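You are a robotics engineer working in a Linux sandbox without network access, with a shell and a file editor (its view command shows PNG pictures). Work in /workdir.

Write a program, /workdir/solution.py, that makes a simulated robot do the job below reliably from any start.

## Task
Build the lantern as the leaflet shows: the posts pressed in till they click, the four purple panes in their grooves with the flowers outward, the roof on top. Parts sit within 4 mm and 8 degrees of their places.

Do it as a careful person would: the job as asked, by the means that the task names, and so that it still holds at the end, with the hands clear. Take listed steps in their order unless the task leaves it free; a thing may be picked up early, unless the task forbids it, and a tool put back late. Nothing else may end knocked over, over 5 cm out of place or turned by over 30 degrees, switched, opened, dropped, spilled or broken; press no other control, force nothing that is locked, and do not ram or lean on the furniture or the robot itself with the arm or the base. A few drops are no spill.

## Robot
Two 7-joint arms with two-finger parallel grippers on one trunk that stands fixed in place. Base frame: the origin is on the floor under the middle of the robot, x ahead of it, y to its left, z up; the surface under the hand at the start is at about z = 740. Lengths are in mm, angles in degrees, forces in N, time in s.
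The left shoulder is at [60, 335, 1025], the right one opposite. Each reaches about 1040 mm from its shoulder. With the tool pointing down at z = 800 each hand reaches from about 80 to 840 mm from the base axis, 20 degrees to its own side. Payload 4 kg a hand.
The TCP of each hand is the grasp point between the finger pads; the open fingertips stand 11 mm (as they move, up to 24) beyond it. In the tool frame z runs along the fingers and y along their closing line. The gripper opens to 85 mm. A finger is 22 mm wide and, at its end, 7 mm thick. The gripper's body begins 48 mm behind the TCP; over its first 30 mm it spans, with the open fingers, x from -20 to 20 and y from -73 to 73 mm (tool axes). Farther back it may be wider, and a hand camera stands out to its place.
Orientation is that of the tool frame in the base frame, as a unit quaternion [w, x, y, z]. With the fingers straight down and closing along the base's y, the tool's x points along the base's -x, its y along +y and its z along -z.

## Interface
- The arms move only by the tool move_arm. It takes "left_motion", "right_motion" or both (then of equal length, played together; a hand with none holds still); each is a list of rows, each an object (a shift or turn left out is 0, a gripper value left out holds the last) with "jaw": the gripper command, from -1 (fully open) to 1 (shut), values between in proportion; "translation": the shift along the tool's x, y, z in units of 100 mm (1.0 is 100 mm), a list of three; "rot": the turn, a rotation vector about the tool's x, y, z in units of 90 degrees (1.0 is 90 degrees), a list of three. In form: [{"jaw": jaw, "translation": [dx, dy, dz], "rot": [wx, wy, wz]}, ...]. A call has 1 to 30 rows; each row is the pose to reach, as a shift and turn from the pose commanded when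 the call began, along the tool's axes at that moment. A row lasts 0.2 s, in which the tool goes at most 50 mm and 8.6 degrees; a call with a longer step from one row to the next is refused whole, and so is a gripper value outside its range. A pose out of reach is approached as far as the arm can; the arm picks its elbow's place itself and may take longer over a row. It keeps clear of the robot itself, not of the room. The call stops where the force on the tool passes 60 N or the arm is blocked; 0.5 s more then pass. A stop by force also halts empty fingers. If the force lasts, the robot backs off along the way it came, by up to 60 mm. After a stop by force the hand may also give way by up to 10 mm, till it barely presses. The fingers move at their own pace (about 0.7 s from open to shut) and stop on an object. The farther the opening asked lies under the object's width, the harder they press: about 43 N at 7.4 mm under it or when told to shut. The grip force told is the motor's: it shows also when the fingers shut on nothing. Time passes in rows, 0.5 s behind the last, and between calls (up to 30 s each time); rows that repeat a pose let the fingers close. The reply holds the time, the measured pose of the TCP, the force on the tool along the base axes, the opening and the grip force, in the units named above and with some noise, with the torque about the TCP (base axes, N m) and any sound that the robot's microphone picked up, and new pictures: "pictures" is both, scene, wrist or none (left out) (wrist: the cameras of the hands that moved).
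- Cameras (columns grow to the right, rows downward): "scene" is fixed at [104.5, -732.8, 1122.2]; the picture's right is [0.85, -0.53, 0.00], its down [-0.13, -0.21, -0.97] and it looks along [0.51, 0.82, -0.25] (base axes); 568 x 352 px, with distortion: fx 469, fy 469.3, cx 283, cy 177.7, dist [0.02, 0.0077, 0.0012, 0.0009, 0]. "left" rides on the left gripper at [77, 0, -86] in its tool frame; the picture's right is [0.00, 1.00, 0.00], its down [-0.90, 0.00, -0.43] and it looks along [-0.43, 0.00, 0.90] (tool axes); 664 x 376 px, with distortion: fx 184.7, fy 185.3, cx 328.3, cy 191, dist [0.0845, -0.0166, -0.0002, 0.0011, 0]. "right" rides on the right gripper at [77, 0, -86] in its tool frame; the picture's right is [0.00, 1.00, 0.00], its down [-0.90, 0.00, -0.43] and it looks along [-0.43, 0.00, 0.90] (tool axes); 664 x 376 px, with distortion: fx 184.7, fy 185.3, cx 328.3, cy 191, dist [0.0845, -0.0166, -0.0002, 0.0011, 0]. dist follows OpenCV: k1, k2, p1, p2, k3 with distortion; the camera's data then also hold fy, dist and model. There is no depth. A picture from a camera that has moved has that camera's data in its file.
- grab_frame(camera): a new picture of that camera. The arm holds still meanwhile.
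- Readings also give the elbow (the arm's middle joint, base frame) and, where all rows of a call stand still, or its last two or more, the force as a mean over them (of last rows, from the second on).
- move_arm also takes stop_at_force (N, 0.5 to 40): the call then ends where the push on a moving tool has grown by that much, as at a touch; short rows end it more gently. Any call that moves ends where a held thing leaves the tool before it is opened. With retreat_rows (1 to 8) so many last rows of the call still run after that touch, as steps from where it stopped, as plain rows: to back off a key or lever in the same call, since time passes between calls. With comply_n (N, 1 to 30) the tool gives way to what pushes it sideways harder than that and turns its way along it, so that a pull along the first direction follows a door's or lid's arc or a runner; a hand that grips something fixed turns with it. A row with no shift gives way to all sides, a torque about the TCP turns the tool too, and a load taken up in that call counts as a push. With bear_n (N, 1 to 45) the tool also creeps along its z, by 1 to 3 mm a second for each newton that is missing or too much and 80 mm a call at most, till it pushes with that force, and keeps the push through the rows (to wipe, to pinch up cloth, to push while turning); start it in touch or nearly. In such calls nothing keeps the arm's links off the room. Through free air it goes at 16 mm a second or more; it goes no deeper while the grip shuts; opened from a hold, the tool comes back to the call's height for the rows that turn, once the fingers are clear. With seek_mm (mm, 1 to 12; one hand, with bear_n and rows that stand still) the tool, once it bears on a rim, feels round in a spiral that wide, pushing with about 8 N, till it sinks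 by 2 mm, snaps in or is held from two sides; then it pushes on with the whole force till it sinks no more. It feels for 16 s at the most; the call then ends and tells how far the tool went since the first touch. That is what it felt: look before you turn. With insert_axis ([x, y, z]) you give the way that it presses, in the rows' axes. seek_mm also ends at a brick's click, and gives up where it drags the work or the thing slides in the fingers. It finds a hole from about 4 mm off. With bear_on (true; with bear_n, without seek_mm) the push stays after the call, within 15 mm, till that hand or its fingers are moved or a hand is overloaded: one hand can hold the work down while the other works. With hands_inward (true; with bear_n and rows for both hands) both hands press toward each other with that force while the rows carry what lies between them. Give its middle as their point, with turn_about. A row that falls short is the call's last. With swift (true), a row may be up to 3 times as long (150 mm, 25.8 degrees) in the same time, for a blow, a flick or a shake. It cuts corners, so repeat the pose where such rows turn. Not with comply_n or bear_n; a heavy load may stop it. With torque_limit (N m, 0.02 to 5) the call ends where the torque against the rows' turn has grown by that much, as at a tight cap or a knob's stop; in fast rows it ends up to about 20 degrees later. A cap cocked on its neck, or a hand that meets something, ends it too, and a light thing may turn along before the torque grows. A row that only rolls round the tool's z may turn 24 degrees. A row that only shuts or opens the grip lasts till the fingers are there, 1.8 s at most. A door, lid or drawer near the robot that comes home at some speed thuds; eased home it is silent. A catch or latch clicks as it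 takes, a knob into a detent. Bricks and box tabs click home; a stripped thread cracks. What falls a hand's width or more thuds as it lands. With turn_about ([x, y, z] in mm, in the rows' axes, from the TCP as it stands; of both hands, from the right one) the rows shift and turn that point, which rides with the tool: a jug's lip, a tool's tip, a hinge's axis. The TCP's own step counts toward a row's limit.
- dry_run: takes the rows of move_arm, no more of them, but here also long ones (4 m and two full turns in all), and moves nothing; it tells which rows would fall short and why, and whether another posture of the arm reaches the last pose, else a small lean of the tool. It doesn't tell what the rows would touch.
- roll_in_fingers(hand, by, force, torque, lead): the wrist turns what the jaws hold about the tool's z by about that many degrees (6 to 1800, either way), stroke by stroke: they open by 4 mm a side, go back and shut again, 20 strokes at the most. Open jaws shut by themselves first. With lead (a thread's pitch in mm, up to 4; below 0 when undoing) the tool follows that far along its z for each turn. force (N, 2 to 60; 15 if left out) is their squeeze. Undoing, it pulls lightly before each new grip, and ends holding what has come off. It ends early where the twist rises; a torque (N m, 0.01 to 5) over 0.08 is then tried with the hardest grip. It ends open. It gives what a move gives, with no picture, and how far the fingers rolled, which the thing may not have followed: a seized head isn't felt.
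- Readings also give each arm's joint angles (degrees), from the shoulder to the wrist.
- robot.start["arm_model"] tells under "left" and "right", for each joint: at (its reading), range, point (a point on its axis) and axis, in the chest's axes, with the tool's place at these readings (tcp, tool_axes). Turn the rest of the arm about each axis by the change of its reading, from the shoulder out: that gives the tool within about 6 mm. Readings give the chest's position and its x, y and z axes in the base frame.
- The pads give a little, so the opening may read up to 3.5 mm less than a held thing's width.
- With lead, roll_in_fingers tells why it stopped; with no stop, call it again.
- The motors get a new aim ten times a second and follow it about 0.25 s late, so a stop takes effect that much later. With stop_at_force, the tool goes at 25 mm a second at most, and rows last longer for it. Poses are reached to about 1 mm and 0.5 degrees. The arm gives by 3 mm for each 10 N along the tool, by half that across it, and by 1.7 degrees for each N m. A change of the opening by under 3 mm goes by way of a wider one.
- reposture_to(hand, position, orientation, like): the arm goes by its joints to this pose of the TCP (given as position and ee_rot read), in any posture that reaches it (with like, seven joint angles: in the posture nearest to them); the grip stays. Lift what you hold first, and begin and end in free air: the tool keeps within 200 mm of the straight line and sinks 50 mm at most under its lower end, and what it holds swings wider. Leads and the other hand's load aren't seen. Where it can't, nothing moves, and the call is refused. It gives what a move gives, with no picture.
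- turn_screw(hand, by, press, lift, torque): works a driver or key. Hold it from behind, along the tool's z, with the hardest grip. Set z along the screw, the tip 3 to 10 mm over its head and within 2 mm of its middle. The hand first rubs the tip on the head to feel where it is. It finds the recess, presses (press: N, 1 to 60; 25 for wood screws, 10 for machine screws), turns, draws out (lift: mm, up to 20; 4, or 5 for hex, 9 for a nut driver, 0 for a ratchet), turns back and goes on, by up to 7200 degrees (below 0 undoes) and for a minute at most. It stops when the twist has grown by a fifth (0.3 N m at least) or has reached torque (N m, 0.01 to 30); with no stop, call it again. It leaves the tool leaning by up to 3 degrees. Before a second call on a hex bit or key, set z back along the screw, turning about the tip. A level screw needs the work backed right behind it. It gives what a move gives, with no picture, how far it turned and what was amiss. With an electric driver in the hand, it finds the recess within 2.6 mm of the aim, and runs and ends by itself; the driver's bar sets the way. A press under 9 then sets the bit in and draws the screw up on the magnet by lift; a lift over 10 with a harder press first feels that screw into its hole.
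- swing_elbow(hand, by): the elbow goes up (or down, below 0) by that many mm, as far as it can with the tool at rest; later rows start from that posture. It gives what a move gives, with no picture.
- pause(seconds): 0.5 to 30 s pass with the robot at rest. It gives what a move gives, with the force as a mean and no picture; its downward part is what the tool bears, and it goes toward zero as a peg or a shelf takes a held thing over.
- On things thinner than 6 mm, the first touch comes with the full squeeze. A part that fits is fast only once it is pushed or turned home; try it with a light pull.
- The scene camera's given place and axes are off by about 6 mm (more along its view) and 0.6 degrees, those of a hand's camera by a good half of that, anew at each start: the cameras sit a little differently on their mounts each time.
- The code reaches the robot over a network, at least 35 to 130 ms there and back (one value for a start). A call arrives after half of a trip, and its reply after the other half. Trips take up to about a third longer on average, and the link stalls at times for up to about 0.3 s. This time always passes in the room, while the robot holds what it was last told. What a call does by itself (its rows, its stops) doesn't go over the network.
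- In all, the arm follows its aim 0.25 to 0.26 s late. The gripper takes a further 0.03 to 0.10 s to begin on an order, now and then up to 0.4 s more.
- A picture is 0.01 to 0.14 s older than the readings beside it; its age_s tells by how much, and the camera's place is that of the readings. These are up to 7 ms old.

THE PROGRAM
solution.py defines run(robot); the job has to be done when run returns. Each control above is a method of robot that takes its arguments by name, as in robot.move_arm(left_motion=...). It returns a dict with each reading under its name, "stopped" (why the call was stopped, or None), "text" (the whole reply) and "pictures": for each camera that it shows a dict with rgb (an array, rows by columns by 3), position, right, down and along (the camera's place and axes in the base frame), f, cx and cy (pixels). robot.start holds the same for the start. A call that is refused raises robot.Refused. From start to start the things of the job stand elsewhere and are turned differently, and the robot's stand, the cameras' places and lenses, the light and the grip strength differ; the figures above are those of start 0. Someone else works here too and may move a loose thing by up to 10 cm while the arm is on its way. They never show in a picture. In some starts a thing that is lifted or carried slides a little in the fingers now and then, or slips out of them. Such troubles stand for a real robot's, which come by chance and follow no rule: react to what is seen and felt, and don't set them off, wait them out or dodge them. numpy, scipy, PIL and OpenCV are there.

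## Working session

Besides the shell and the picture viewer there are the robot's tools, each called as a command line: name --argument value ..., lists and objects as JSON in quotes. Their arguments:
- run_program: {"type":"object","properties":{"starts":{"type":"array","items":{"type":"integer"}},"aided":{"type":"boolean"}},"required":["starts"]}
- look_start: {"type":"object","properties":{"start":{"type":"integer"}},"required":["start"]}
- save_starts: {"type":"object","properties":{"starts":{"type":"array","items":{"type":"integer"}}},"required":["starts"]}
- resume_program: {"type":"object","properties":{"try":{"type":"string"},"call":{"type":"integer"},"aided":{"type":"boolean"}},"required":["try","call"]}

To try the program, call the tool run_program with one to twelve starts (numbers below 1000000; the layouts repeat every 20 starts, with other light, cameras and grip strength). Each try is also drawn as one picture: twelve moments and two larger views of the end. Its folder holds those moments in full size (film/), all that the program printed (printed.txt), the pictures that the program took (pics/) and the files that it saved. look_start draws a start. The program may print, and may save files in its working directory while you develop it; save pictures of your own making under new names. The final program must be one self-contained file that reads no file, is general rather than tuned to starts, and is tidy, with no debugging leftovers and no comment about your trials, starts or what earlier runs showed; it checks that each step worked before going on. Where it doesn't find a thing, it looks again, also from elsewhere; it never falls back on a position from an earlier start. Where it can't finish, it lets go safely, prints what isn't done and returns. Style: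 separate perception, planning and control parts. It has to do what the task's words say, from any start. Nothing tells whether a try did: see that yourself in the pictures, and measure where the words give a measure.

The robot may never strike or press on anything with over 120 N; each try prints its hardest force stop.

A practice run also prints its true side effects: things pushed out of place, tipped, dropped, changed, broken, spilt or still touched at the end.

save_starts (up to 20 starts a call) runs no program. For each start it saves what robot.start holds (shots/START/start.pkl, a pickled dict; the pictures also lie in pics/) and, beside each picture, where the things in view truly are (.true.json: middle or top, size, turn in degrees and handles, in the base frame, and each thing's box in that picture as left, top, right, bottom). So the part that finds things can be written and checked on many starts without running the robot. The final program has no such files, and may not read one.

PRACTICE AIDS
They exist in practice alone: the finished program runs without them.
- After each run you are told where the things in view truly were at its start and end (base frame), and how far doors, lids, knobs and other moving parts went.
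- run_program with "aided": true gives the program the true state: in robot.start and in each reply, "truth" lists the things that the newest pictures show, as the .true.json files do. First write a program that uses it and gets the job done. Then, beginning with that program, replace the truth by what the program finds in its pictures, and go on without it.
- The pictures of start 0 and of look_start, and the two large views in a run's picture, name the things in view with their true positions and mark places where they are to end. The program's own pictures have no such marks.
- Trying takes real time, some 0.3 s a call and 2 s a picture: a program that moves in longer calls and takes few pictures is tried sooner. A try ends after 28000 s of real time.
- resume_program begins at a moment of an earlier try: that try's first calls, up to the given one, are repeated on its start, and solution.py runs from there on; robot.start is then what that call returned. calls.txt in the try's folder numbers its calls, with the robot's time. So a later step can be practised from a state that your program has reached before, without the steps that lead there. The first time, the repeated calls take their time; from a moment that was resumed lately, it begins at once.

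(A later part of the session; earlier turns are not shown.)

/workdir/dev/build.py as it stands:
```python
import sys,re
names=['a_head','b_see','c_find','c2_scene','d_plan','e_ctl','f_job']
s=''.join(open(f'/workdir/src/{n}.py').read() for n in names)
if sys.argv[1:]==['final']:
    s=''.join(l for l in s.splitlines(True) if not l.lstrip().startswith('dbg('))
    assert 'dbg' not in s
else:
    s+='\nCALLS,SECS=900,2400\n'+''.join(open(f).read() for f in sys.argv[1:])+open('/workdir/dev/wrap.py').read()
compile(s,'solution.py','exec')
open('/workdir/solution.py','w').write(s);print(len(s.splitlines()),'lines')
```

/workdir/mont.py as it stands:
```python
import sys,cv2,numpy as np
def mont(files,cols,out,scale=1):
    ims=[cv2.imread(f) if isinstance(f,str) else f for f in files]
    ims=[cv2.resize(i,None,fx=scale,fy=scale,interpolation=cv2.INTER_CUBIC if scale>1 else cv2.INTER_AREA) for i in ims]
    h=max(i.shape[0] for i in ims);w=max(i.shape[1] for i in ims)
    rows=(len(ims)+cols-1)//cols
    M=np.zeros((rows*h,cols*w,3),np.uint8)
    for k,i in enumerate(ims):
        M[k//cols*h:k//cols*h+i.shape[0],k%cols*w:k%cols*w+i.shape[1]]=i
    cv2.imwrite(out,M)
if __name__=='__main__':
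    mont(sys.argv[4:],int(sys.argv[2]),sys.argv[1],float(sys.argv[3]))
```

View /workdir/runs/031_start132/film.png

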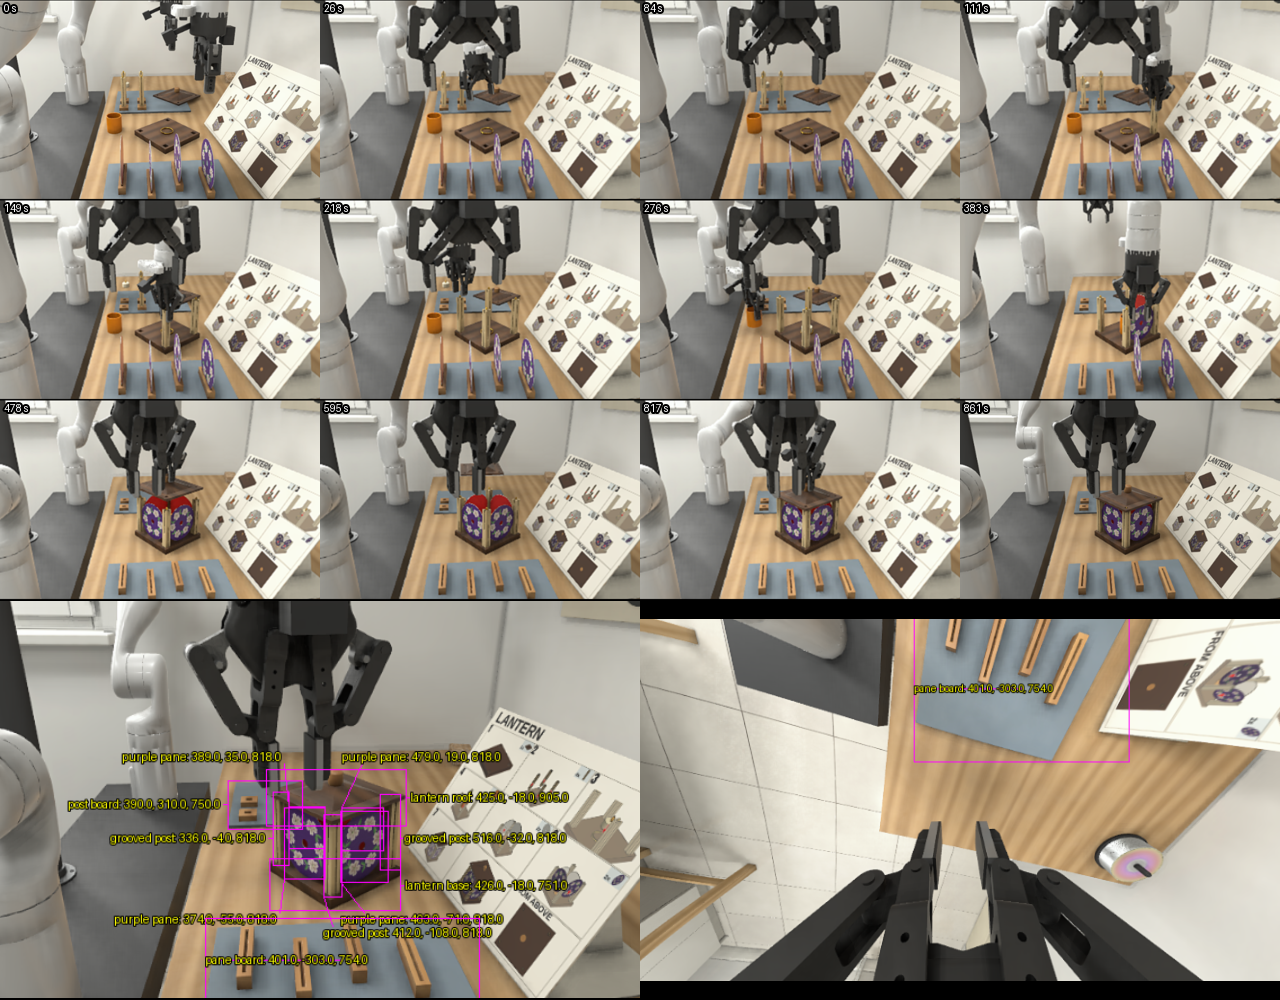

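```bash
cd /workdir/runs; ls 031_start132 031_start132/film; ls 031_start132/pics | tail -60 | grep png | tr '\n' ' '; sed -n 180,330p 031_start132/calls.txt | cut -c1-200
```

```text
031_start132:
calls.txt
film
film.png
pics
printed.txt
solution.py

031_start132/film:
00_0s.png
01_26s.png
02_84s.png
03_111s.png
04_149s.png
05_218s.png
06_276s.png
07_383s.png
08_478s.png
09_595s.png
10_817s.png
11_861s.png
281_left.png 283_left.png 287_left.png 289_left.png 294_left.png 296_left.png 301_left.png 303_left.png 309_left.png 311_left.png 314_left.png 317_left.png 318_left.png 319_left.png 321_left.png 323_left.png 330_left.png 331_left.png 332_left.png 333_left.png 336_left.png 340_left.png 342_left.png 346_left.png 348_left.png 353_left.png 355_left.png 359_left.png 361_left.png 366_left.png 180 468.6 s move_arm
181 470.0 s move_arm
182 473.2 s move_arm
183 478.2 s move_arm
184 480.0 s move_arm
185 483.6 s move_arm
186 484.8 s move_arm
187 490.0 s move_arm
188 495.0 s move_arm
189 496.8 s move_arm
190 500.3 s move_arm
191 501.4 s move_arm
192 506.8 s move_arm
193 511.8 s move_arm
194 513.5 s move_arm
195 514.7 s move_arm
196 517.7 s move_arm
197 518.9 s move_arm
198 523.9 s move_arm
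199 528.9 s move_arm
200 530.7 s move_arm
201 531.9 s move_arm
202 535.4 s move_arm
203 536.5 s move_arm
204 541.8 s move_arm
205 546.8 s move_arm
206 548.6 s move_arm
207 549.7 s move_arm
208 552.7 s move_arm
209 553.9 s move_arm
210 559.1 s move_arm
211 564.1 s move_arm
212 565.9 s move_arm
213 567.0 s move_arm
214 570.2 s move_arm
215 571.4 s move_arm
216 572.8 s move_arm
217 577.8 s move_arm
218 582.7 s move_arm
219 584.5 s move_arm
220 585.7 s move_arm
221 588.6 s move_arm
222 589.9 s move_arm
223 595.1 s move_arm
224 600.1 s move_arm
225 601.9 s move_arm
226 603.1 s move_arm
227 606.0 s move_arm
228 607.2 s move_arm
229 612.2 s move_arm
230 617.1 s move_arm
231 618.9 s move_arm
232 620.1 s move_arm
233 621.1 s move_arm
234 622.1 s move_arm
235 623.0 s move_arm
236 625.7 s move_arm
237 626.9 s move_arm
238 631.9 s move_arm
239 636.8 s move_arm
240 638.6 s move_arm
241 639.8 s move_arm
242 643.1 s move_arm
243 644.3 s move_arm
244 649.4 s move_arm
245 654.2 s move_arm
246 656.2 s move_arm
247 657.3 s move_arm
248 660.3 s move_arm
249 661.5 s move_arm
250 666.5 s move_arm
251 671.3 s move_arm
252 673.1 s move_arm
253 674.3 s move_arm
254 677.6 s move_arm
255 678.8 s move_arm
256 680.2 s move_arm
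257 685.0 s move_arm
258 689.8 s move_arm
259 691.6 s move_arm
260 692.8 s move_arm
261 693.8 s move_arm
262 696.7 s move_arm
263 697.9 s move_arm
264 702.8 s move_arm
265 707.5 s move_arm
266 709.3 s move_arm
267 713.0 s move_arm
268 714.2 s move_arm
269 718.5 s move_arm
270 720.1 s move_arm
271 721.5 s move_arm
272 725.9 s move_arm
273 729.7 s move_arm
274 733.5 s move_arm
275 736.9 s move_arm
276 738.5 s move_arm
277 743.9 s move_arm
278 746.6 s move_arm
279 748.1 s move_arm
280 749.5 s move_arm
281 751.3 s move_arm
282 752.7 s move_arm
283 758.9 s move_arm
284 760.7 s move_arm
285 764.5 s move_arm
286 768.3 s move_arm
287 773.3 s move_arm
288 774.8 s move_arm
289 780.0 s move_arm
290 782.6 s move_arm
291 784.1 s move_arm
292 785.5 s move_arm
293 788.0 s move_arm
294 793.2 s move_arm
295 795.0 s move_arm
296 796.2 s move_arm
297 799.3 s move_arm
298 800.5 s move_arm
299 805.7 s move_arm
300 810.8 s move_arm
301 812.6 s move_arm
302 813.8 s move_arm
303 817.1 s move_arm
304 818.3 s move_arm
305 823.5 s move_arm
306 828.5 s move_arm
307 830.3 s move_arm
308 831.5 s move_arm
309 834.3 s move_arm
310 835.5 s move_arm
311 840.7 s move_arm
312 846.0 s move_arm
313 847.8 s move_arm
314 849.0 s move_arm
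315 852.8 s move_arm
316 854.4 s move_arm
317 856.0 s move_arm
318 857.1 s move_arm
319 860.8 s move_arm
```

```bash
cd /workdir/runs/031_start132; ls pics | grep png | tr '\n' ' '; cd pics; python3 ../../../mont.py /tmp/m132.png 3 0.8 $(ls *_left.png | tail -52 | head -6) 314_left.png 317_left.png 318_left.png 321_left.png 323_left.png 330_left.png 336_left.png 340_left.png 342_left.png; ls *_left.png | tail -52 | head -6
```

```text
000_left.png 000_right.png 000_scene.png 005_left.png 006_left.png 008_left.png 009_left.png 010_left.png 012_left.png 013_left.png 015_left.png 019_right.png 020_right.png 021_right.png 023_right.png 024_right.png 025_right.png 027_right.png 028_right.png 033_left.png 036_left.png 041_left.png 045_left.png 051_left.png 052_left.png 055_left.png 060_left.png 063_left.png 069_left.png 070_left.png 073_left.png 077_left.png 080_left.png 085_left.png 086_left.png 088_left.png 093_left.png 096_left.png 103_left.png 104_left.png 106_left.png 111_left.png 114_left.png 119_left.png 120_left.png 123_left.png 129_left.png 131_left.png 136_left.png 139_right.png 142_right.png 147_right.png 148_right.png 156_right.png 157_right.png 160_right.png 164_right.png 165_right.png 173_right.png 174_right.png 177_right.png 181_right.png 182_right.png 189_right.png 190_right.png 192_right.png 196_right.png 198_right.png 208_right.png 212_left.png 214_left.png 219_left.png 222_left.png 225_left.png 227_left.png 230_left.png 233_left.png 237_left.png 239_left.png 244_left.png 246_left.png 250_left.png 253_left.png 258_left.png 260_left.png 264_left.png 267_left.png 271_left.png 273_left.png 281_left.png 283_left.png 287_left.png 289_left.png 294_left.png 296_left.png 301_left.png 303_left.png 309_left.png 311_left.png 314_left.png 317_left.png 318_left.png 319_left.png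 321_left.png 323_left.png 330_left.png 331_left.png 332_left.png 333_left.png 336_left.png 340_left.png 342_left.png 346_left.png 348_left.png 353_left.png 355_left.png 359_left.png 361_left.png 366_left.png 131_left.png
136_left.png
212_left.png
214_left.png
219_left.png
222_left.png
```

View /tmp/m132.png

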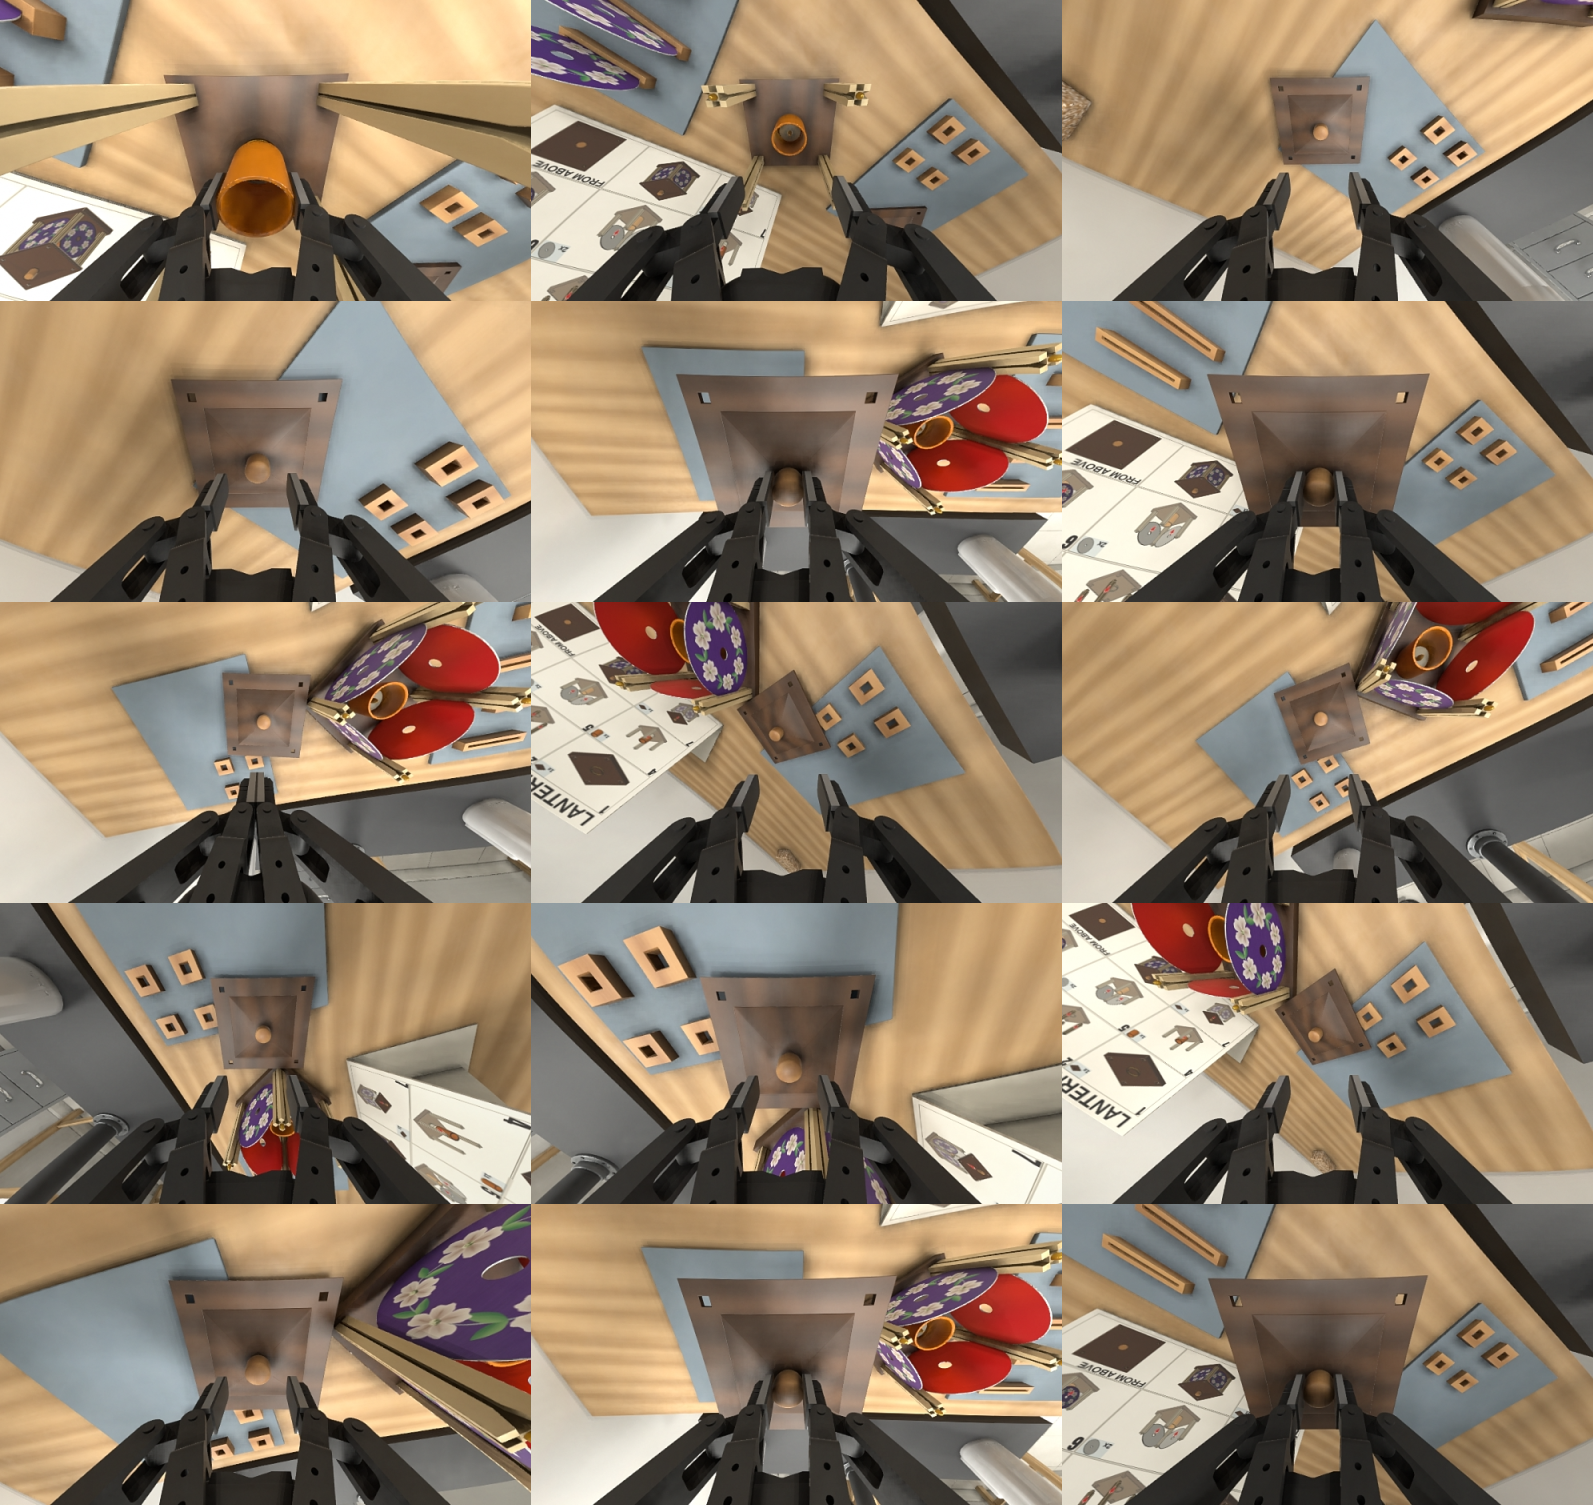

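```bash
cd /workdir/runs; for d in 031_start*; do echo -n "$d: "; python3 - "$d" <<'EOF'
import sys,os
d=sys.argv[1]
p=sorted(f for f in os.listdir(d+'/pics') if f.endswith('.png'))
k=max(i for i,f in enumerate(p) if 'right' in f)
print(len(p)-k-1,'left pictures after last right')
EOF
done; cd ../dev; python3 build.py; cat seg.sh; cat ../src/b_see.py | sed -n 1,456p | grep -n "def " 
```

```text
031_start123: 7 left pictures after last right
031_start124: 5 left pictures after last right
031_start125: 5 left pictures after last right
031_start126: 11 left pictures after last right
031_start127: 9 left pictures after last right
031_start128: 5 left pictures after last right
031_start129: 5 left pictures after last right
031_start130: 7 left pictures after last right
031_start131: 5 left pictures after last right
031_start132: 50 left pictures after last right
2045 lines
awk -v a=$2 -v b=$3 '{n=substr($1,2)+0} n>=a&&n<=b' /workdir/runs/$1/dbg.txt | grep -v "margin" | sed 's/  */ /g; s/stopped in row//' | cut -c1-${4:-150}
18:def tones(rgb):
23:def box_corners(part):
27:def hidden(eye, points, parts):
41:    def __init__(self):
45:    def learn_table(self, views):
57:    def __init__(self, picture, tcp, opening, camera):
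67:    def eye(self, error=None):
71:    def project(self, points, error=None):
81:    def rays(self, pixels):
86:    def cast(self, pixels, z):
91:    def shows(self, points, covers=()):
98:    def sample(self, pixels):
103:    def likeness(self, rgb, colours):
111:    def open_area(self, covers=()):
133:def join(pieces):
137:def segment(a, b, outward, kind, step=3.0):
145:def circle(radius, z, kind, step=3.0, keep=None):
153:def sides():
158:def square(middle, half, kind, step=3.0):
163:def prism_outline(eye, half, bottom, top, kind, step=3.0, ends=(-1, 1)):
179:def cylinder_outline(eye, radius, bottom, top, kind, step=2.5, ends=(-1, 1)):
195:def ellipsoid_outline(eye, middle, half_axes, kind, count=24):
205:def corners():
209:def base_edges(eye):
216:def post_edges(eye):
231:def lying_post_edges(eye):
237:def candle_edges(eye):
245:def shade_edges(eye):
257:def roof_edges(eye):
265:def pane_circles(eye, radii, kind):
270:def pane_edges(eye):
274:def fallen_pane_edges(eye):
279:def column(half, bottom, top):
283:def disc_boxes(radius, half_thickness):
303:def hand_part(tool, opening):
307:def placed_edges(part, eye):
313:def frame_edges(built):
315:    def edges(eye):
337:    def __init__(self, view, model, pose, reach, covers):
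352:    def _measure(self, along, kinds, reach):
364:    def moved(self, pose, error=None):
368:    def peaks(self):
379:def edge_slopes(probes, guess, step):
385:def search_pose(probes, guess, step, spread, random):
405:def fit(views, model, guess, spread, covers=(), reach=12):
432:def calibrate(views, base):
445:        def misfit(x):
```

run_program --starts '[132,126,123]'

```text
start 132: the program ran to its end; ended at 882 s after 325 calls; force stops 0; side effects: none; picture: runs/032_start132/film.png
truly, at the start (base frame, mm): lantern base middle [426.0, -14.0, 751.0], turned -144.0 degrees; battery candle middle [267.0, 529.0, 760.0], turned 47.0 degrees; amber shade middle [243.0, 40.0, 770.0], turned -53.0 degrees; purple pane middle [285.0, -250.0, 812.0], turned -90.0 degrees; purple pane middle [355.0, -280.0, 812.0], turned -90.0 degrees; purple pane middle [425.0, -250.0, 812.0], turned -90.0 degrees; purple pane middle [495.0, -281.0, 812.0], turned -90.0 degrees; lantern roof middle [513.0, 345.0, 771.0], turned 41.0 degrees; grooved post middle [270.0, 290.0, 821.0], turned -90.0 degrees; grooved post middle [270.0, 215.0, 821.0], turned -90.0 degrees; grooved post middle [345.0, 290.0, 821.0], turned -90.0 degrees; grooved post middle [345.0, 215.0, 821.0], turned -90.0 degrees; pane board middle [401.0, -303.0, 754.0], turned -90.0 degrees; lantern leaflet middle [696.0, -134.0, 873.0], turned -83.0 degrees; post board middle [390.0, 310.0, 750.0], turned -90.0 degrees
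truly, at the end (base frame, mm): lantern base middle [423.0, -16.0, 751.0], turned -144.0 degrees; purple pane middle [476.0, 20.0, 818.0], turned 126.0 degrees; purple pane middle [459.0, -69.0, 818.0], turned 36.0 degrees; purple pane middle [386.0, 36.0, 818.0], turned -144.0 degrees; purple pane middle [370.0, -53.0, 818.0], turned -54.0 degrees; lantern roof middle [422.0, -16.0, 905.0], turned -54.0 degrees; grooved post middle [513.0, -31.0, 818.0], turned -144.0 degrees; grooved post middle [408.0, -106.0, 818.0], turned -145.0 degrees; grooved post middle [333.0, -1.0, 818.0], turned -144.0 degrees; post board middle [390.0, 310.0, 750.0], turned -90.0 degrees; pane board middle [400.0, -303.0, 754.0], turned -90.0 degrees
Trouble with a roof: the roof does not go in.
Trouble with a roof: the roof does not go in.
Trouble with a roof: the roof left the fingers.
The lantern is built.

start 126: the program ran to its end; ended at 664 s after 246 calls; force stops 0; side effects: none; picture: runs/032_start126/film.png
truly, at the start (base frame, mm): lantern base middle [425.0, 7.0, 751.0], turned -145.0 degrees; battery candle middle [462.0, 487.0, 768.0], turned -98.0 degrees; amber shade middle [372.0, 555.0, 770.0], turned -67.0 degrees; purple pane middle [352.0, -231.0, 812.0], turned -91.0 degrees; purple pane middle [422.0, -262.0, 812.0], turned -91.0 degrees; purple pane middle [492.0, -234.0, 812.0], turned -91.0 degrees; purple pane middle [562.0, -265.0, 812.0], turned -91.0 degrees; lantern roof middle [525.0, 239.0, 771.0], turned -66.0 degrees; grooved post middle [314.0, 339.0, 821.0], turned -90.0 degrees; grooved post middle [314.0, 264.0, 821.0], turned -90.0 degrees; grooved post middle [389.0, 338.0, 821.0], turned -90.0 degrees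; grooved post middle [389.0, 263.0, 821.0], turned -90.0 degrees; pane board middle [467.0, -286.0, 754.0], turned -91.0 degrees; post board middle [434.0, 358.0, 750.0], turned -90.0 degrees; lantern leaflet middle [796.0, 48.0, 873.0], turned -96.0 degrees
truly, at the end (base frame, mm): lantern base middle [425.0, 5.0, 751.0], turned -145.0 degrees; purple pane middle [372.0, -31.0, 818.0], turned -55.0 degrees; lantern roof middle [424.0, 5.0, 905.0], turned -145.0 degrees; grooved post middle [409.0, -84.0, 818.0], turned -145.0 degrees; grooved post middle [335.0, 21.0, 818.0], turned -145.0 degrees; post board middle [434.0, 358.0, 750.0], turned -90.0 degrees; pane board middle [466.0, -286.0, 754.0], turned -91.0 degrees
Trouble with a roof: the roof does not go in.
The lantern is built.

start 123: the program ran to its end; ended at 609 s after 233 calls; force stops 0; side effects: none; picture: runs/032_start123/film.png
truly, at the start (base frame, mm): lantern base middle [581.0, 117.0, 751.0], turned 48.0 degrees; battery candle middle [487.0, 281.0, 760.0], turned 29.0 degrees; amber shade middle [526.0, 673.0, 770.0], turned -167.0 degrees; purple pane middle [507.0, -129.0, 812.0], turned -100.0 degrees; purple pane middle [571.0, -171.0, 812.0], turned -100.0 degrees; purple pane middle [645.0, -154.0, 812.0], turned -100.0 degrees; purple pane middle [709.0, -196.0, 812.0], turned -100.0 degrees; lantern roof middle [734.0, 497.0, 771.0], turned 152.0 degrees; grooved post middle [470.0, 440.0, 821.0], turned -90.0 degrees; grooved post middle [470.0, 365.0, 821.0], turned -90.0 degrees; grooved post middle [545.0, 440.0, 821.0], turned -90.0 degrees; grooved post middle [545.0, 365.0, 821.0], turned -90.0 degrees; pane board middle [612.0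, -201.0, 754.0], turned -100.0 degrees; post board middle [590.0, 460.0, 750.0], turned -90.0 degrees
truly, at the end (base frame, mm): lantern base middle [513.0, 75.0, 751.0], turned 49.0 degrees; amber shade middle [513.0, 76.0, 788.0], turned 145.0 degrees; purple pane middle [562.0, 32.0, 818.0], turned 49.0 degrees; purple pane middle [556.0, 124.0, 818.0], turned 139.0 degrees; purple pane middle [471.0, 27.0, 818.0], turned -41.0 degrees; purple pane middle [465.0, 118.0, 818.0], turned -131.0 degrees; lantern roof middle [513.0, 74.0, 905.0], turned 139.0 degrees; grooved post middle [520.0, -16.0, 818.0], turned -131.0 degrees; grooved post middle [604.0, 82.0, 818.0], turned -130.0 degrees; grooved post middle [422.0, 68.0, 818.0], turned -131.0 degrees; post board middle [590.0, 460.0, 750.0], turned -90.0 degrees
Trouble with a shade: the shade left the fingers.
The lantern is built.
```

```bash
cd /workdir/runs; for s in 132 126 123; do echo == $s; grep -n "track\|held\|felt\|TROUBLE\|grip\|inspect" 032_start$s/dbg.txt | sed 's/  */ /g' | awk '/inspect pane/{n++} n>=3' | cut -c1-170 | head -34; done; sed -n 305,335p ../src/b_see.py; sed -n 379,456p ../src/b_see.py
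```

```text
== 132
107:[152 411] inspect pane ([ 1.2 -0.1 -0.9] y0.3 t0.3) 0.92 90
110:[157 422] grip ([ 495.2 -281.3 857. ] y90.3 t179.8) [-0.31 0.05 -0.9 ] 1.4 [-0.45 -0.1 0.16]
111:[159 426] track ([425.5 -16.5 758. ] y36.0 t0.0) 0.95 306
112:[160 430] track ([425.8 -16.4 758. ] y35.9 t0.0) 0.94 283
114:[165 442] felt True [-0.87 0.59 -0.8 ] [-0.8 -0.2 0. ]
115:[168 447] track ([425.5 -16. 758. ] y35.7 t0.0) 0.96 370
116:[168 447] inspect pane ([ 1. -0.1 -1.5] y0.3 t0.2) 0.81 88
120:[176 466] grip ([512.7 346.5 797.5] y-49.5 t179.7) [-0.7 -0.44 -0.5 ] 24.6 [-0.04 -0.35 0.26]
121:[178 470] held [0.61 0.62 0.41 0.41] 0.78 [ 0.97 0. 49.5 ] [ 0.12 -0.23 48.58] [0.17 0.17 0.17]
122:[178 470] track ([422.5 -16.8 758. ] y35.3 t0.0) 0.73 306
123:[180 477] held [0.95 0.95 0.2 0.19] 0.97 [ 0.12 -0.23 48.58] [ 0.12 -0.33 48.8 ] [0.06 0.06 0.01]
125:[182 482] felt True [0.96 0.51 6.29] [ 1.1 0.7 -0.4]
126:[184 488] held [0.79 0.79 0.16 0.22] 0.78 [ 0.12 -0.33 48.8 ] [ 0.23 -0.27 48.63] [-0.06 0.23 -0.01]
127:[184 488] track ([422.4 -16.8 758. ] y35.3 t0.0) 0.74 297
128:[186 495] held [0.96 0.96 0.32 0.17] 0.95 [ 0.23 -0.27 48.63] [ 0.22 -0.34 48.77] [ 0.05 -0.03 -0.02]
130:[187 498] felt True [0.88 0.41 6.13] [ 0.4 0.6 -1.7]
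131:[189 505] held [0.8 0.8 0.15 0.21] 0.8 [ 0.22 -0.34 48.77] [ 0.34 -0.29 48.61] [-0.05 0.2 0.02]
132:[189 505] track ([422.4 -16.9 758. ] y35.3 t0.0) 0.76 299
133:[191 512] held [0.96 0.96 0.35 0.18] 0.96 [ 0.34 -0.29 48.61] [ 0.36 -0.34 48.78] [ 0.04 0.06 -0.01]
135:[194 517] felt True [-0.64 0.06 8.95] [-0.2 0. -0.5]
136:[196 523] held [0.81 0.81 0.4 0.21] 0.8 [ 0.36 -0.34 48.78] [ 0.53 -0.28 48.58] [-0.07 0.33 0.02]
137:[196 523] track ([422.5 -17.1 758. ] y35.3 t0.0) 0.73 301
138:[198 530] held [0.95 0.95 0.95 0.16] 0.95 [ 0.53 -0.28 48.58] [ 0.52 -0.3 53.69] [-0.02 -0.23 -3.16]
140:[201 536] felt True [0.55 0.91 4.58] [ 0.9 0.3 -1.3]
141:[203 542] held [0.79 0.79 0.3 0.18] 0.79 [ 0.52 -0.3 53.69] [ 0.54 -0.24 53.49] [-0.07 0.11 0. ]
142:[203 542] track ([422.4 -17.1 758. ] y35.2 t0.0) 0.77 320
143:[205 549] held [0.95 0.95 0.95 0.17] 0.95 [ 0.54 -0.24 53.49] [ 0.53 -0.34 53.67] [ 0.05 -0.06 -0.02]
145:[209 556] felt True [0.9 0.88 6.22] [ 0.8 0.4 -1.2]
146:[211 562] held [0.77 0.77 0.76 0.19] 0.77 [ 0.53 -0.34 53.67] [ 0.82 -0.25 53.47] [-0.09 0.65 -0. ]
147:[211 562] track ([422.2 -17. 758. ] y35.3 t0.0) 0.72 319
148:[213 569] held [0.95 0.95 0.95 0.17] 0.96 [ 0.82 -0.25 53.47] [ 0.81 -0.37 53.67] [ 0.07 -0.15 -0.05]
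150:[216 574] felt True [-0.08 1.05 6.72] [ 1.3 2.5 -0.9]
151:[217 576] TROUBLE roof the roof does not go in
153:[219 582] held [0.76 0.76 0.76 0.17] 0.77 [ 0.81 -0.37 53.67] [ 1.13 -0.35 53.44] [-0.04 0.61 -0.1 ]
== 126
107:[154 416] inspect pane ([ 1.1 0.1 -1. ] y-0.1 t0.4) 0.9 90
110:[159 427] grip ([ 561.6 -265.9 856.7] y89.2 t179.8) [ 0.08 -0.27 -1.11] 1.0 [ 0.49 0.22 -0.02]
111:[161 432] track ([425. 5.8 758. ] y35.4 t0.0) 0.84 365
112:[162 436] track ([425.6 5.8 758. ] y35.4 t0.0) 0.92 333
114:[165 446] felt True [ 0.75 -0.35 -1.71] [ 0. -0.2 -0.6]
115:[168 451] track ([425.6 5.7 758. ] y35.4 t0.0) 0.91 388
116:[168 451] inspect pane ([ 1.2 -0.2 -1.2] y0.0 t0.5) 0.83 90
120:[176 471] grip ([526.5 239.7 796.5] y-65.7 t179.9) [ 0.11 -0.79 0.5 ] 24.7 [-0.3 -0.01 0.31]
121:[178 476] held [0.75 0.75 0.35 0.4 ] 0.76 [-0.17 0. 48.5 ] [-0.74 -0.18 47.87] [ 0.13 0.06 -0.16]
122:[178 476] track ([423.6 4.9 758. ] y35.2 t0.0) 0.68 275
123:[180 483] held [0.96 0.97 0.97 0.16] 0.96 [-0.74 -0.18 47.87] [-0.76 -0.22 48.04] [0.04 0.1 0.04]
125:[182 487] felt True [0.6 0.43 4.76] [ 1.1 2.1 -0.3]
126:[184 494] held [0.77 0.77 0.77 0.14] 0.77 [-0.76 -0.22 48.04] [-0.66 -0.19 47.92] [-0.04 0.1 -0.06]
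127:[184 494] track ([423.3 4.7 758. ] y35.2 t0.0) 0.73 274
128:[186 501] held [0.95 0.95 0.95 0.16] 0.95 [-0.66 -0.19 47.92] [-0.68 -0.22 48.05] [0.03 0.09 0.02]
130:[187 504] felt True [ 1.63 -0.11 4.76] [ 2.3 1.5 -2.2]
131:[189 510] held [0.78 0.78 0.17 0.16] 0.79 [-0.68 -0.22 48.05] [-0.69 -0.14 47.8 ] [-0.07 -0.12 -0.03]
132:[189 510] track ([424.1 5. 758. ] y35.3 t0.0) 0.71 280
133:[191 518] held [0.97 0.96 0.96 0.15] 0.96 [-0.69 -0.14 47.8 ] [-0.69 -0.22 48.05] [0.07 0.08 0.04]
135:[195 524] felt True [0.82 1.66 5.16] [ 1.8 1.5 -1.2]
136:[197 531] held [0.77 0.77 0.2 0.2 ] 0.77 [-0.69 -0.22 48.05] [-0.77 -0.14 47.82] [-0.08 -0.19 -0.02]
137:[197 531] track ([423.1 4.7 758. ] y35.1 t0.0) 0.75 288
138:[199 538] held [0.96 0.96 0.96 0.17] 0.97 [-0.77 -0.14 47.82] [-0.78 -0.22 48.07] [0.07 0.1 0.05]
140:[201 542] felt True [-0.53 0.67 4.43] [ 0.6 0.7 -2.1]
141:[203 549] held [0.77 0.77 0.77 0.14] 0.77 [-0.78 -0.22 48.07] [-0.7 -0.17 47.85] [-0.06 0.02 -0.08]
142:[203 549] track ([423.1 4.8 758. ] y35.2 t0.0) 0.7 280
143:[205 556] held [0.96 0.96 0.96 0.09] 0.96 [-0.7 -0.17 47.85] [-0.7 -0.23 48.06] [0.05 0.1 0.04]
145:[210 563] felt True [0.67 0.05 5.54] [ 0.8 0.7 -1.8]
146:[212 570] held [0.78 0.78 0.77 0.15] 0.78 [-0.7 -0.23 48.06] [-0.66 -0.16 47.85] [-0.06 0.02 -0.04]
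147:[212 570] track ([423.1 4.8 758. ] y35.1 t0.0) 0.74 270
148:[214 577] held [0.97 0.97 0.97 0.17] 0.96 [-0.66 -0.16 47.85] [-0.68 -0.23 48.04] [0.05 0.06 0.03]
150:[216 581] felt True [0.46 1.24 4.47] [ 1.5 1.8 -1.8]
151:[217 583] TROUBLE roof the roof does not go in
153:[219 589] held [0.78 0.78 0.16 0.15] 0.77 [-0.68 -0.23 48.04] [-0.66 -0.15 47.86] [-0.07 -0.02 -0.04]
== 123
125:[199 526] inspect pane ([ 1.1 0.2 -0.6] y-0.0 t0.2) 0.91 90
128:[204 537] grip ([ 709.5 -197. 857.4] y80.3 t179.8) [-0.8 0.45 -0.4 ] 1.2 [ 0. 0.24 -0.05]
129:[206 542] track ([513.6 74.8 758. ] y49.3 t0.0) 0.88 365
130:[207 545] track ([513.6 74.9 758. ] y49.3 t0.0) 0.93 347
132:[211 556] felt True [-0.25 0.38 0.1 ] [ 0.2 -0.2 0.4]
133:[214 561] track ([514.2 74.7 758. ] y49.3 t0.0) 0.94 402
134:[214 561] inspect pane ([ 0.5 -0.1 -2.1] y0.1 t0.3) 0.91 81
138:[223 584] grip ([734.1 497.5 796.9] y-117.7 t180.0) [-0.22 -0.01 0.1 ] 25.2 [ 0.39 -0.05 0.24]
139:[225 590] held [0.8 0.8 0.4 0.4] 0.81 [ 0.22 0. 48.9 ] [ 0.12 0.15 47.91] [-0.11 0.71 0.05]
140:[225 590] track ([513.4 73.9 758. ] y49.5 t0.0) 0.92 268
141:[227 597] held [0.93 0.93 0.92 0.41] 0.98 [ 0.12 0.15 47.91] [ 0.06 0.04 47.83] [ 0.08 -0.68 0.02]
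143:[229 601] felt True [-0.01 0.24 1.67] [ 0.3 0.5 -2.2]
144:[232 606] inspect roof ([ 0.6 -0.1 1.3] y-0.2 t0.1) 0.99 188


def placed_edges(part, eye):
    """A part's edges in the frame that its pose is given in."""
    own, R = part.shape.edges(part.pose.inverse()(eye)), part.pose.R
    return Edges(part.pose(own.points), own.tangents @ R.T, own.outward @ R.T, own.kinds)


def frame_edges(built):
    """The edges of the base with its posts, less what the built parts hide of each other."""
    def edges(eye):
        pieces = []
        for part in [Part(BASE, Pose())] + [p for p in built if p.shape is POST]:
            own = placed_edges(part, eye)
            seen = ~hidden(eye, own.points, [p for p in built if p is not part])
            pieces.append(Edges(*(values[seen] for values in own)))
        return join(pieces)
    return edges


# =============================================================================
# Perception: fitting a part's edges to pictures
# =============================================================================

Fit = namedtuple("Fit", "pose support probes")
EDGE_THRESHOLD = .05
PROFILE_STEP = .5


class Probe:
    """The edge strength across each visible model edge of a part in one view."""
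def edge_slopes(probes, guess, step):
    """How the edges move in the pictures with each of the pose's six freedoms."""
    return np.column_stack([
        np.concatenate([p.moved(guess.nudged(step + .1 * e)) for p in probes]) / .1 for e in np.eye(6)])


def search_pose(probes, guess, step, spread, random):
    """The nearby step of the pose that puts the most model edges on picture edges."""
    slopes = edge_slopes(probes, guess, step)
    strength = np.vstack([np.clip(p.strength, 0, None) for p in probes])
    strength = strength / (strength + 4 * EDGE_THRESHOLD)
    rows, width = np.arange(len(strength)), strength.shape[1]
    mean, covariance = step, np.diag(spread ** 2)
    for blur in (4, 3, 2, 1.5, 1):
        smooth = np.pad(ndimage.gaussian_filter1d(strength, blur, axis=1), ((0, 0), (1, 1))) * blur ** .5
        trials = random.multivariate_normal(mean, covariance, 1500, method="cholesky")
        trials[0] = mean
        columns = np.rint((trials - step) @ slopes.T / PROFILE_STEP + (width + 1) / 2).astype(int)
        score = smooth[rows, np.clip(columns, 0, width + 1)].mean(1)
        score -= .002 * np.sum((trials / spread) ** 2, 1)
        best = trials[np.argsort(-score)[:30]]
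        mean = best[:5].mean(0)
        covariance = 1.5 * np.cov(best.T) + np.diag((.03 * spread) ** 2)
    return mean


def fit(views, model, guess, spread, covers=(), reach=12):
    """Moves the guess till the model's edges lie on those of the pictures.

    The spread tells how far off the guess may be, along and about its own axes.
    The support is the share of the visible edges that were found in the end.
    """
    spread, step = np.array(spread, float), np.zeros(6)
    probe = lambda pixels: [Probe(v, model, guess.nudged(step), pixels, covers) for v in views]
    if reach:
        probes = probe(reach)
        if sum(len(p.points) for p in probes) < 15:
            return Fit(guess, 0.0, probes)
        step = search_pose(probes, guess, step, spread, np.random.default_rng(0))
    for softness in (1.2, .8, .5, .5):
        probes = probe(3)
        offsets, found = (np.concatenate(c) for c in zip(*(p.peaks() for p in probes)))
        if len(found) < 15:
            return Fit(guess, 0.0, probes)
        slopes, change = edge_slopes(probes, guess, step), np.zeros(6)
        for _ in range(4):
            weights = found / (1 + ((offsets - slopes @ change) / softness) ** 2)
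            change = np.linalg.solve((slopes.T * weights) @ slopes + np.diag(spread ** -2.0),
                                     (slopes.T * weights) @ offsets - step / spread ** 2)
        step = step + change
    return Fit(guess.nudged(step), float(np.mean(found & (abs(offsets - slopes @ change) < 1))), probes)


def calibrate(views, base):
    """Finds the camera's mount and the base's pose together, from views of the base.

    Returns the base's pose and the support that each view gives it.
    """
    camera = views[0].camera
    spread = np.array([20, 20, .05, .01, .01, 10, 3, 3, 6, .4, .4, .4])
    fits = [fit([v], base_edges, base, (6, 6, 4, .3, .3, 3), reach=14) for v in views]
    state = np.r_[np.zeros(6), camera.error]
    probes = [f.probes[0] for f in fits if f.support > .4]
    for _ in range(3 if probes else 0):
        targets = [p.peaks() for p in probes]

        def misfit(x):
            pose = base.nudged(x[:6])
            return np.concatenate([(p.moved(pose, x[6:]) - offsets)[found]
                                   for p, (offsets, found) in zip(probes, targets)] + [x / spread])

        state = least_squares(misfit, state, loss="soft_l1", f_scale=.4, max_nfev=25).x
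        camera.error = state[6:]
        probes = [Probe(v, base_edges, base.nudged(state[:6]), 3, ()) for v in views]
    supports = [np.mean(found & (abs(offsets) < 1)) if len(found) else 0.0
                for offsets, found in (p.peaks() for p in probes)]
    return base.nudged(state[:6]), supports
```

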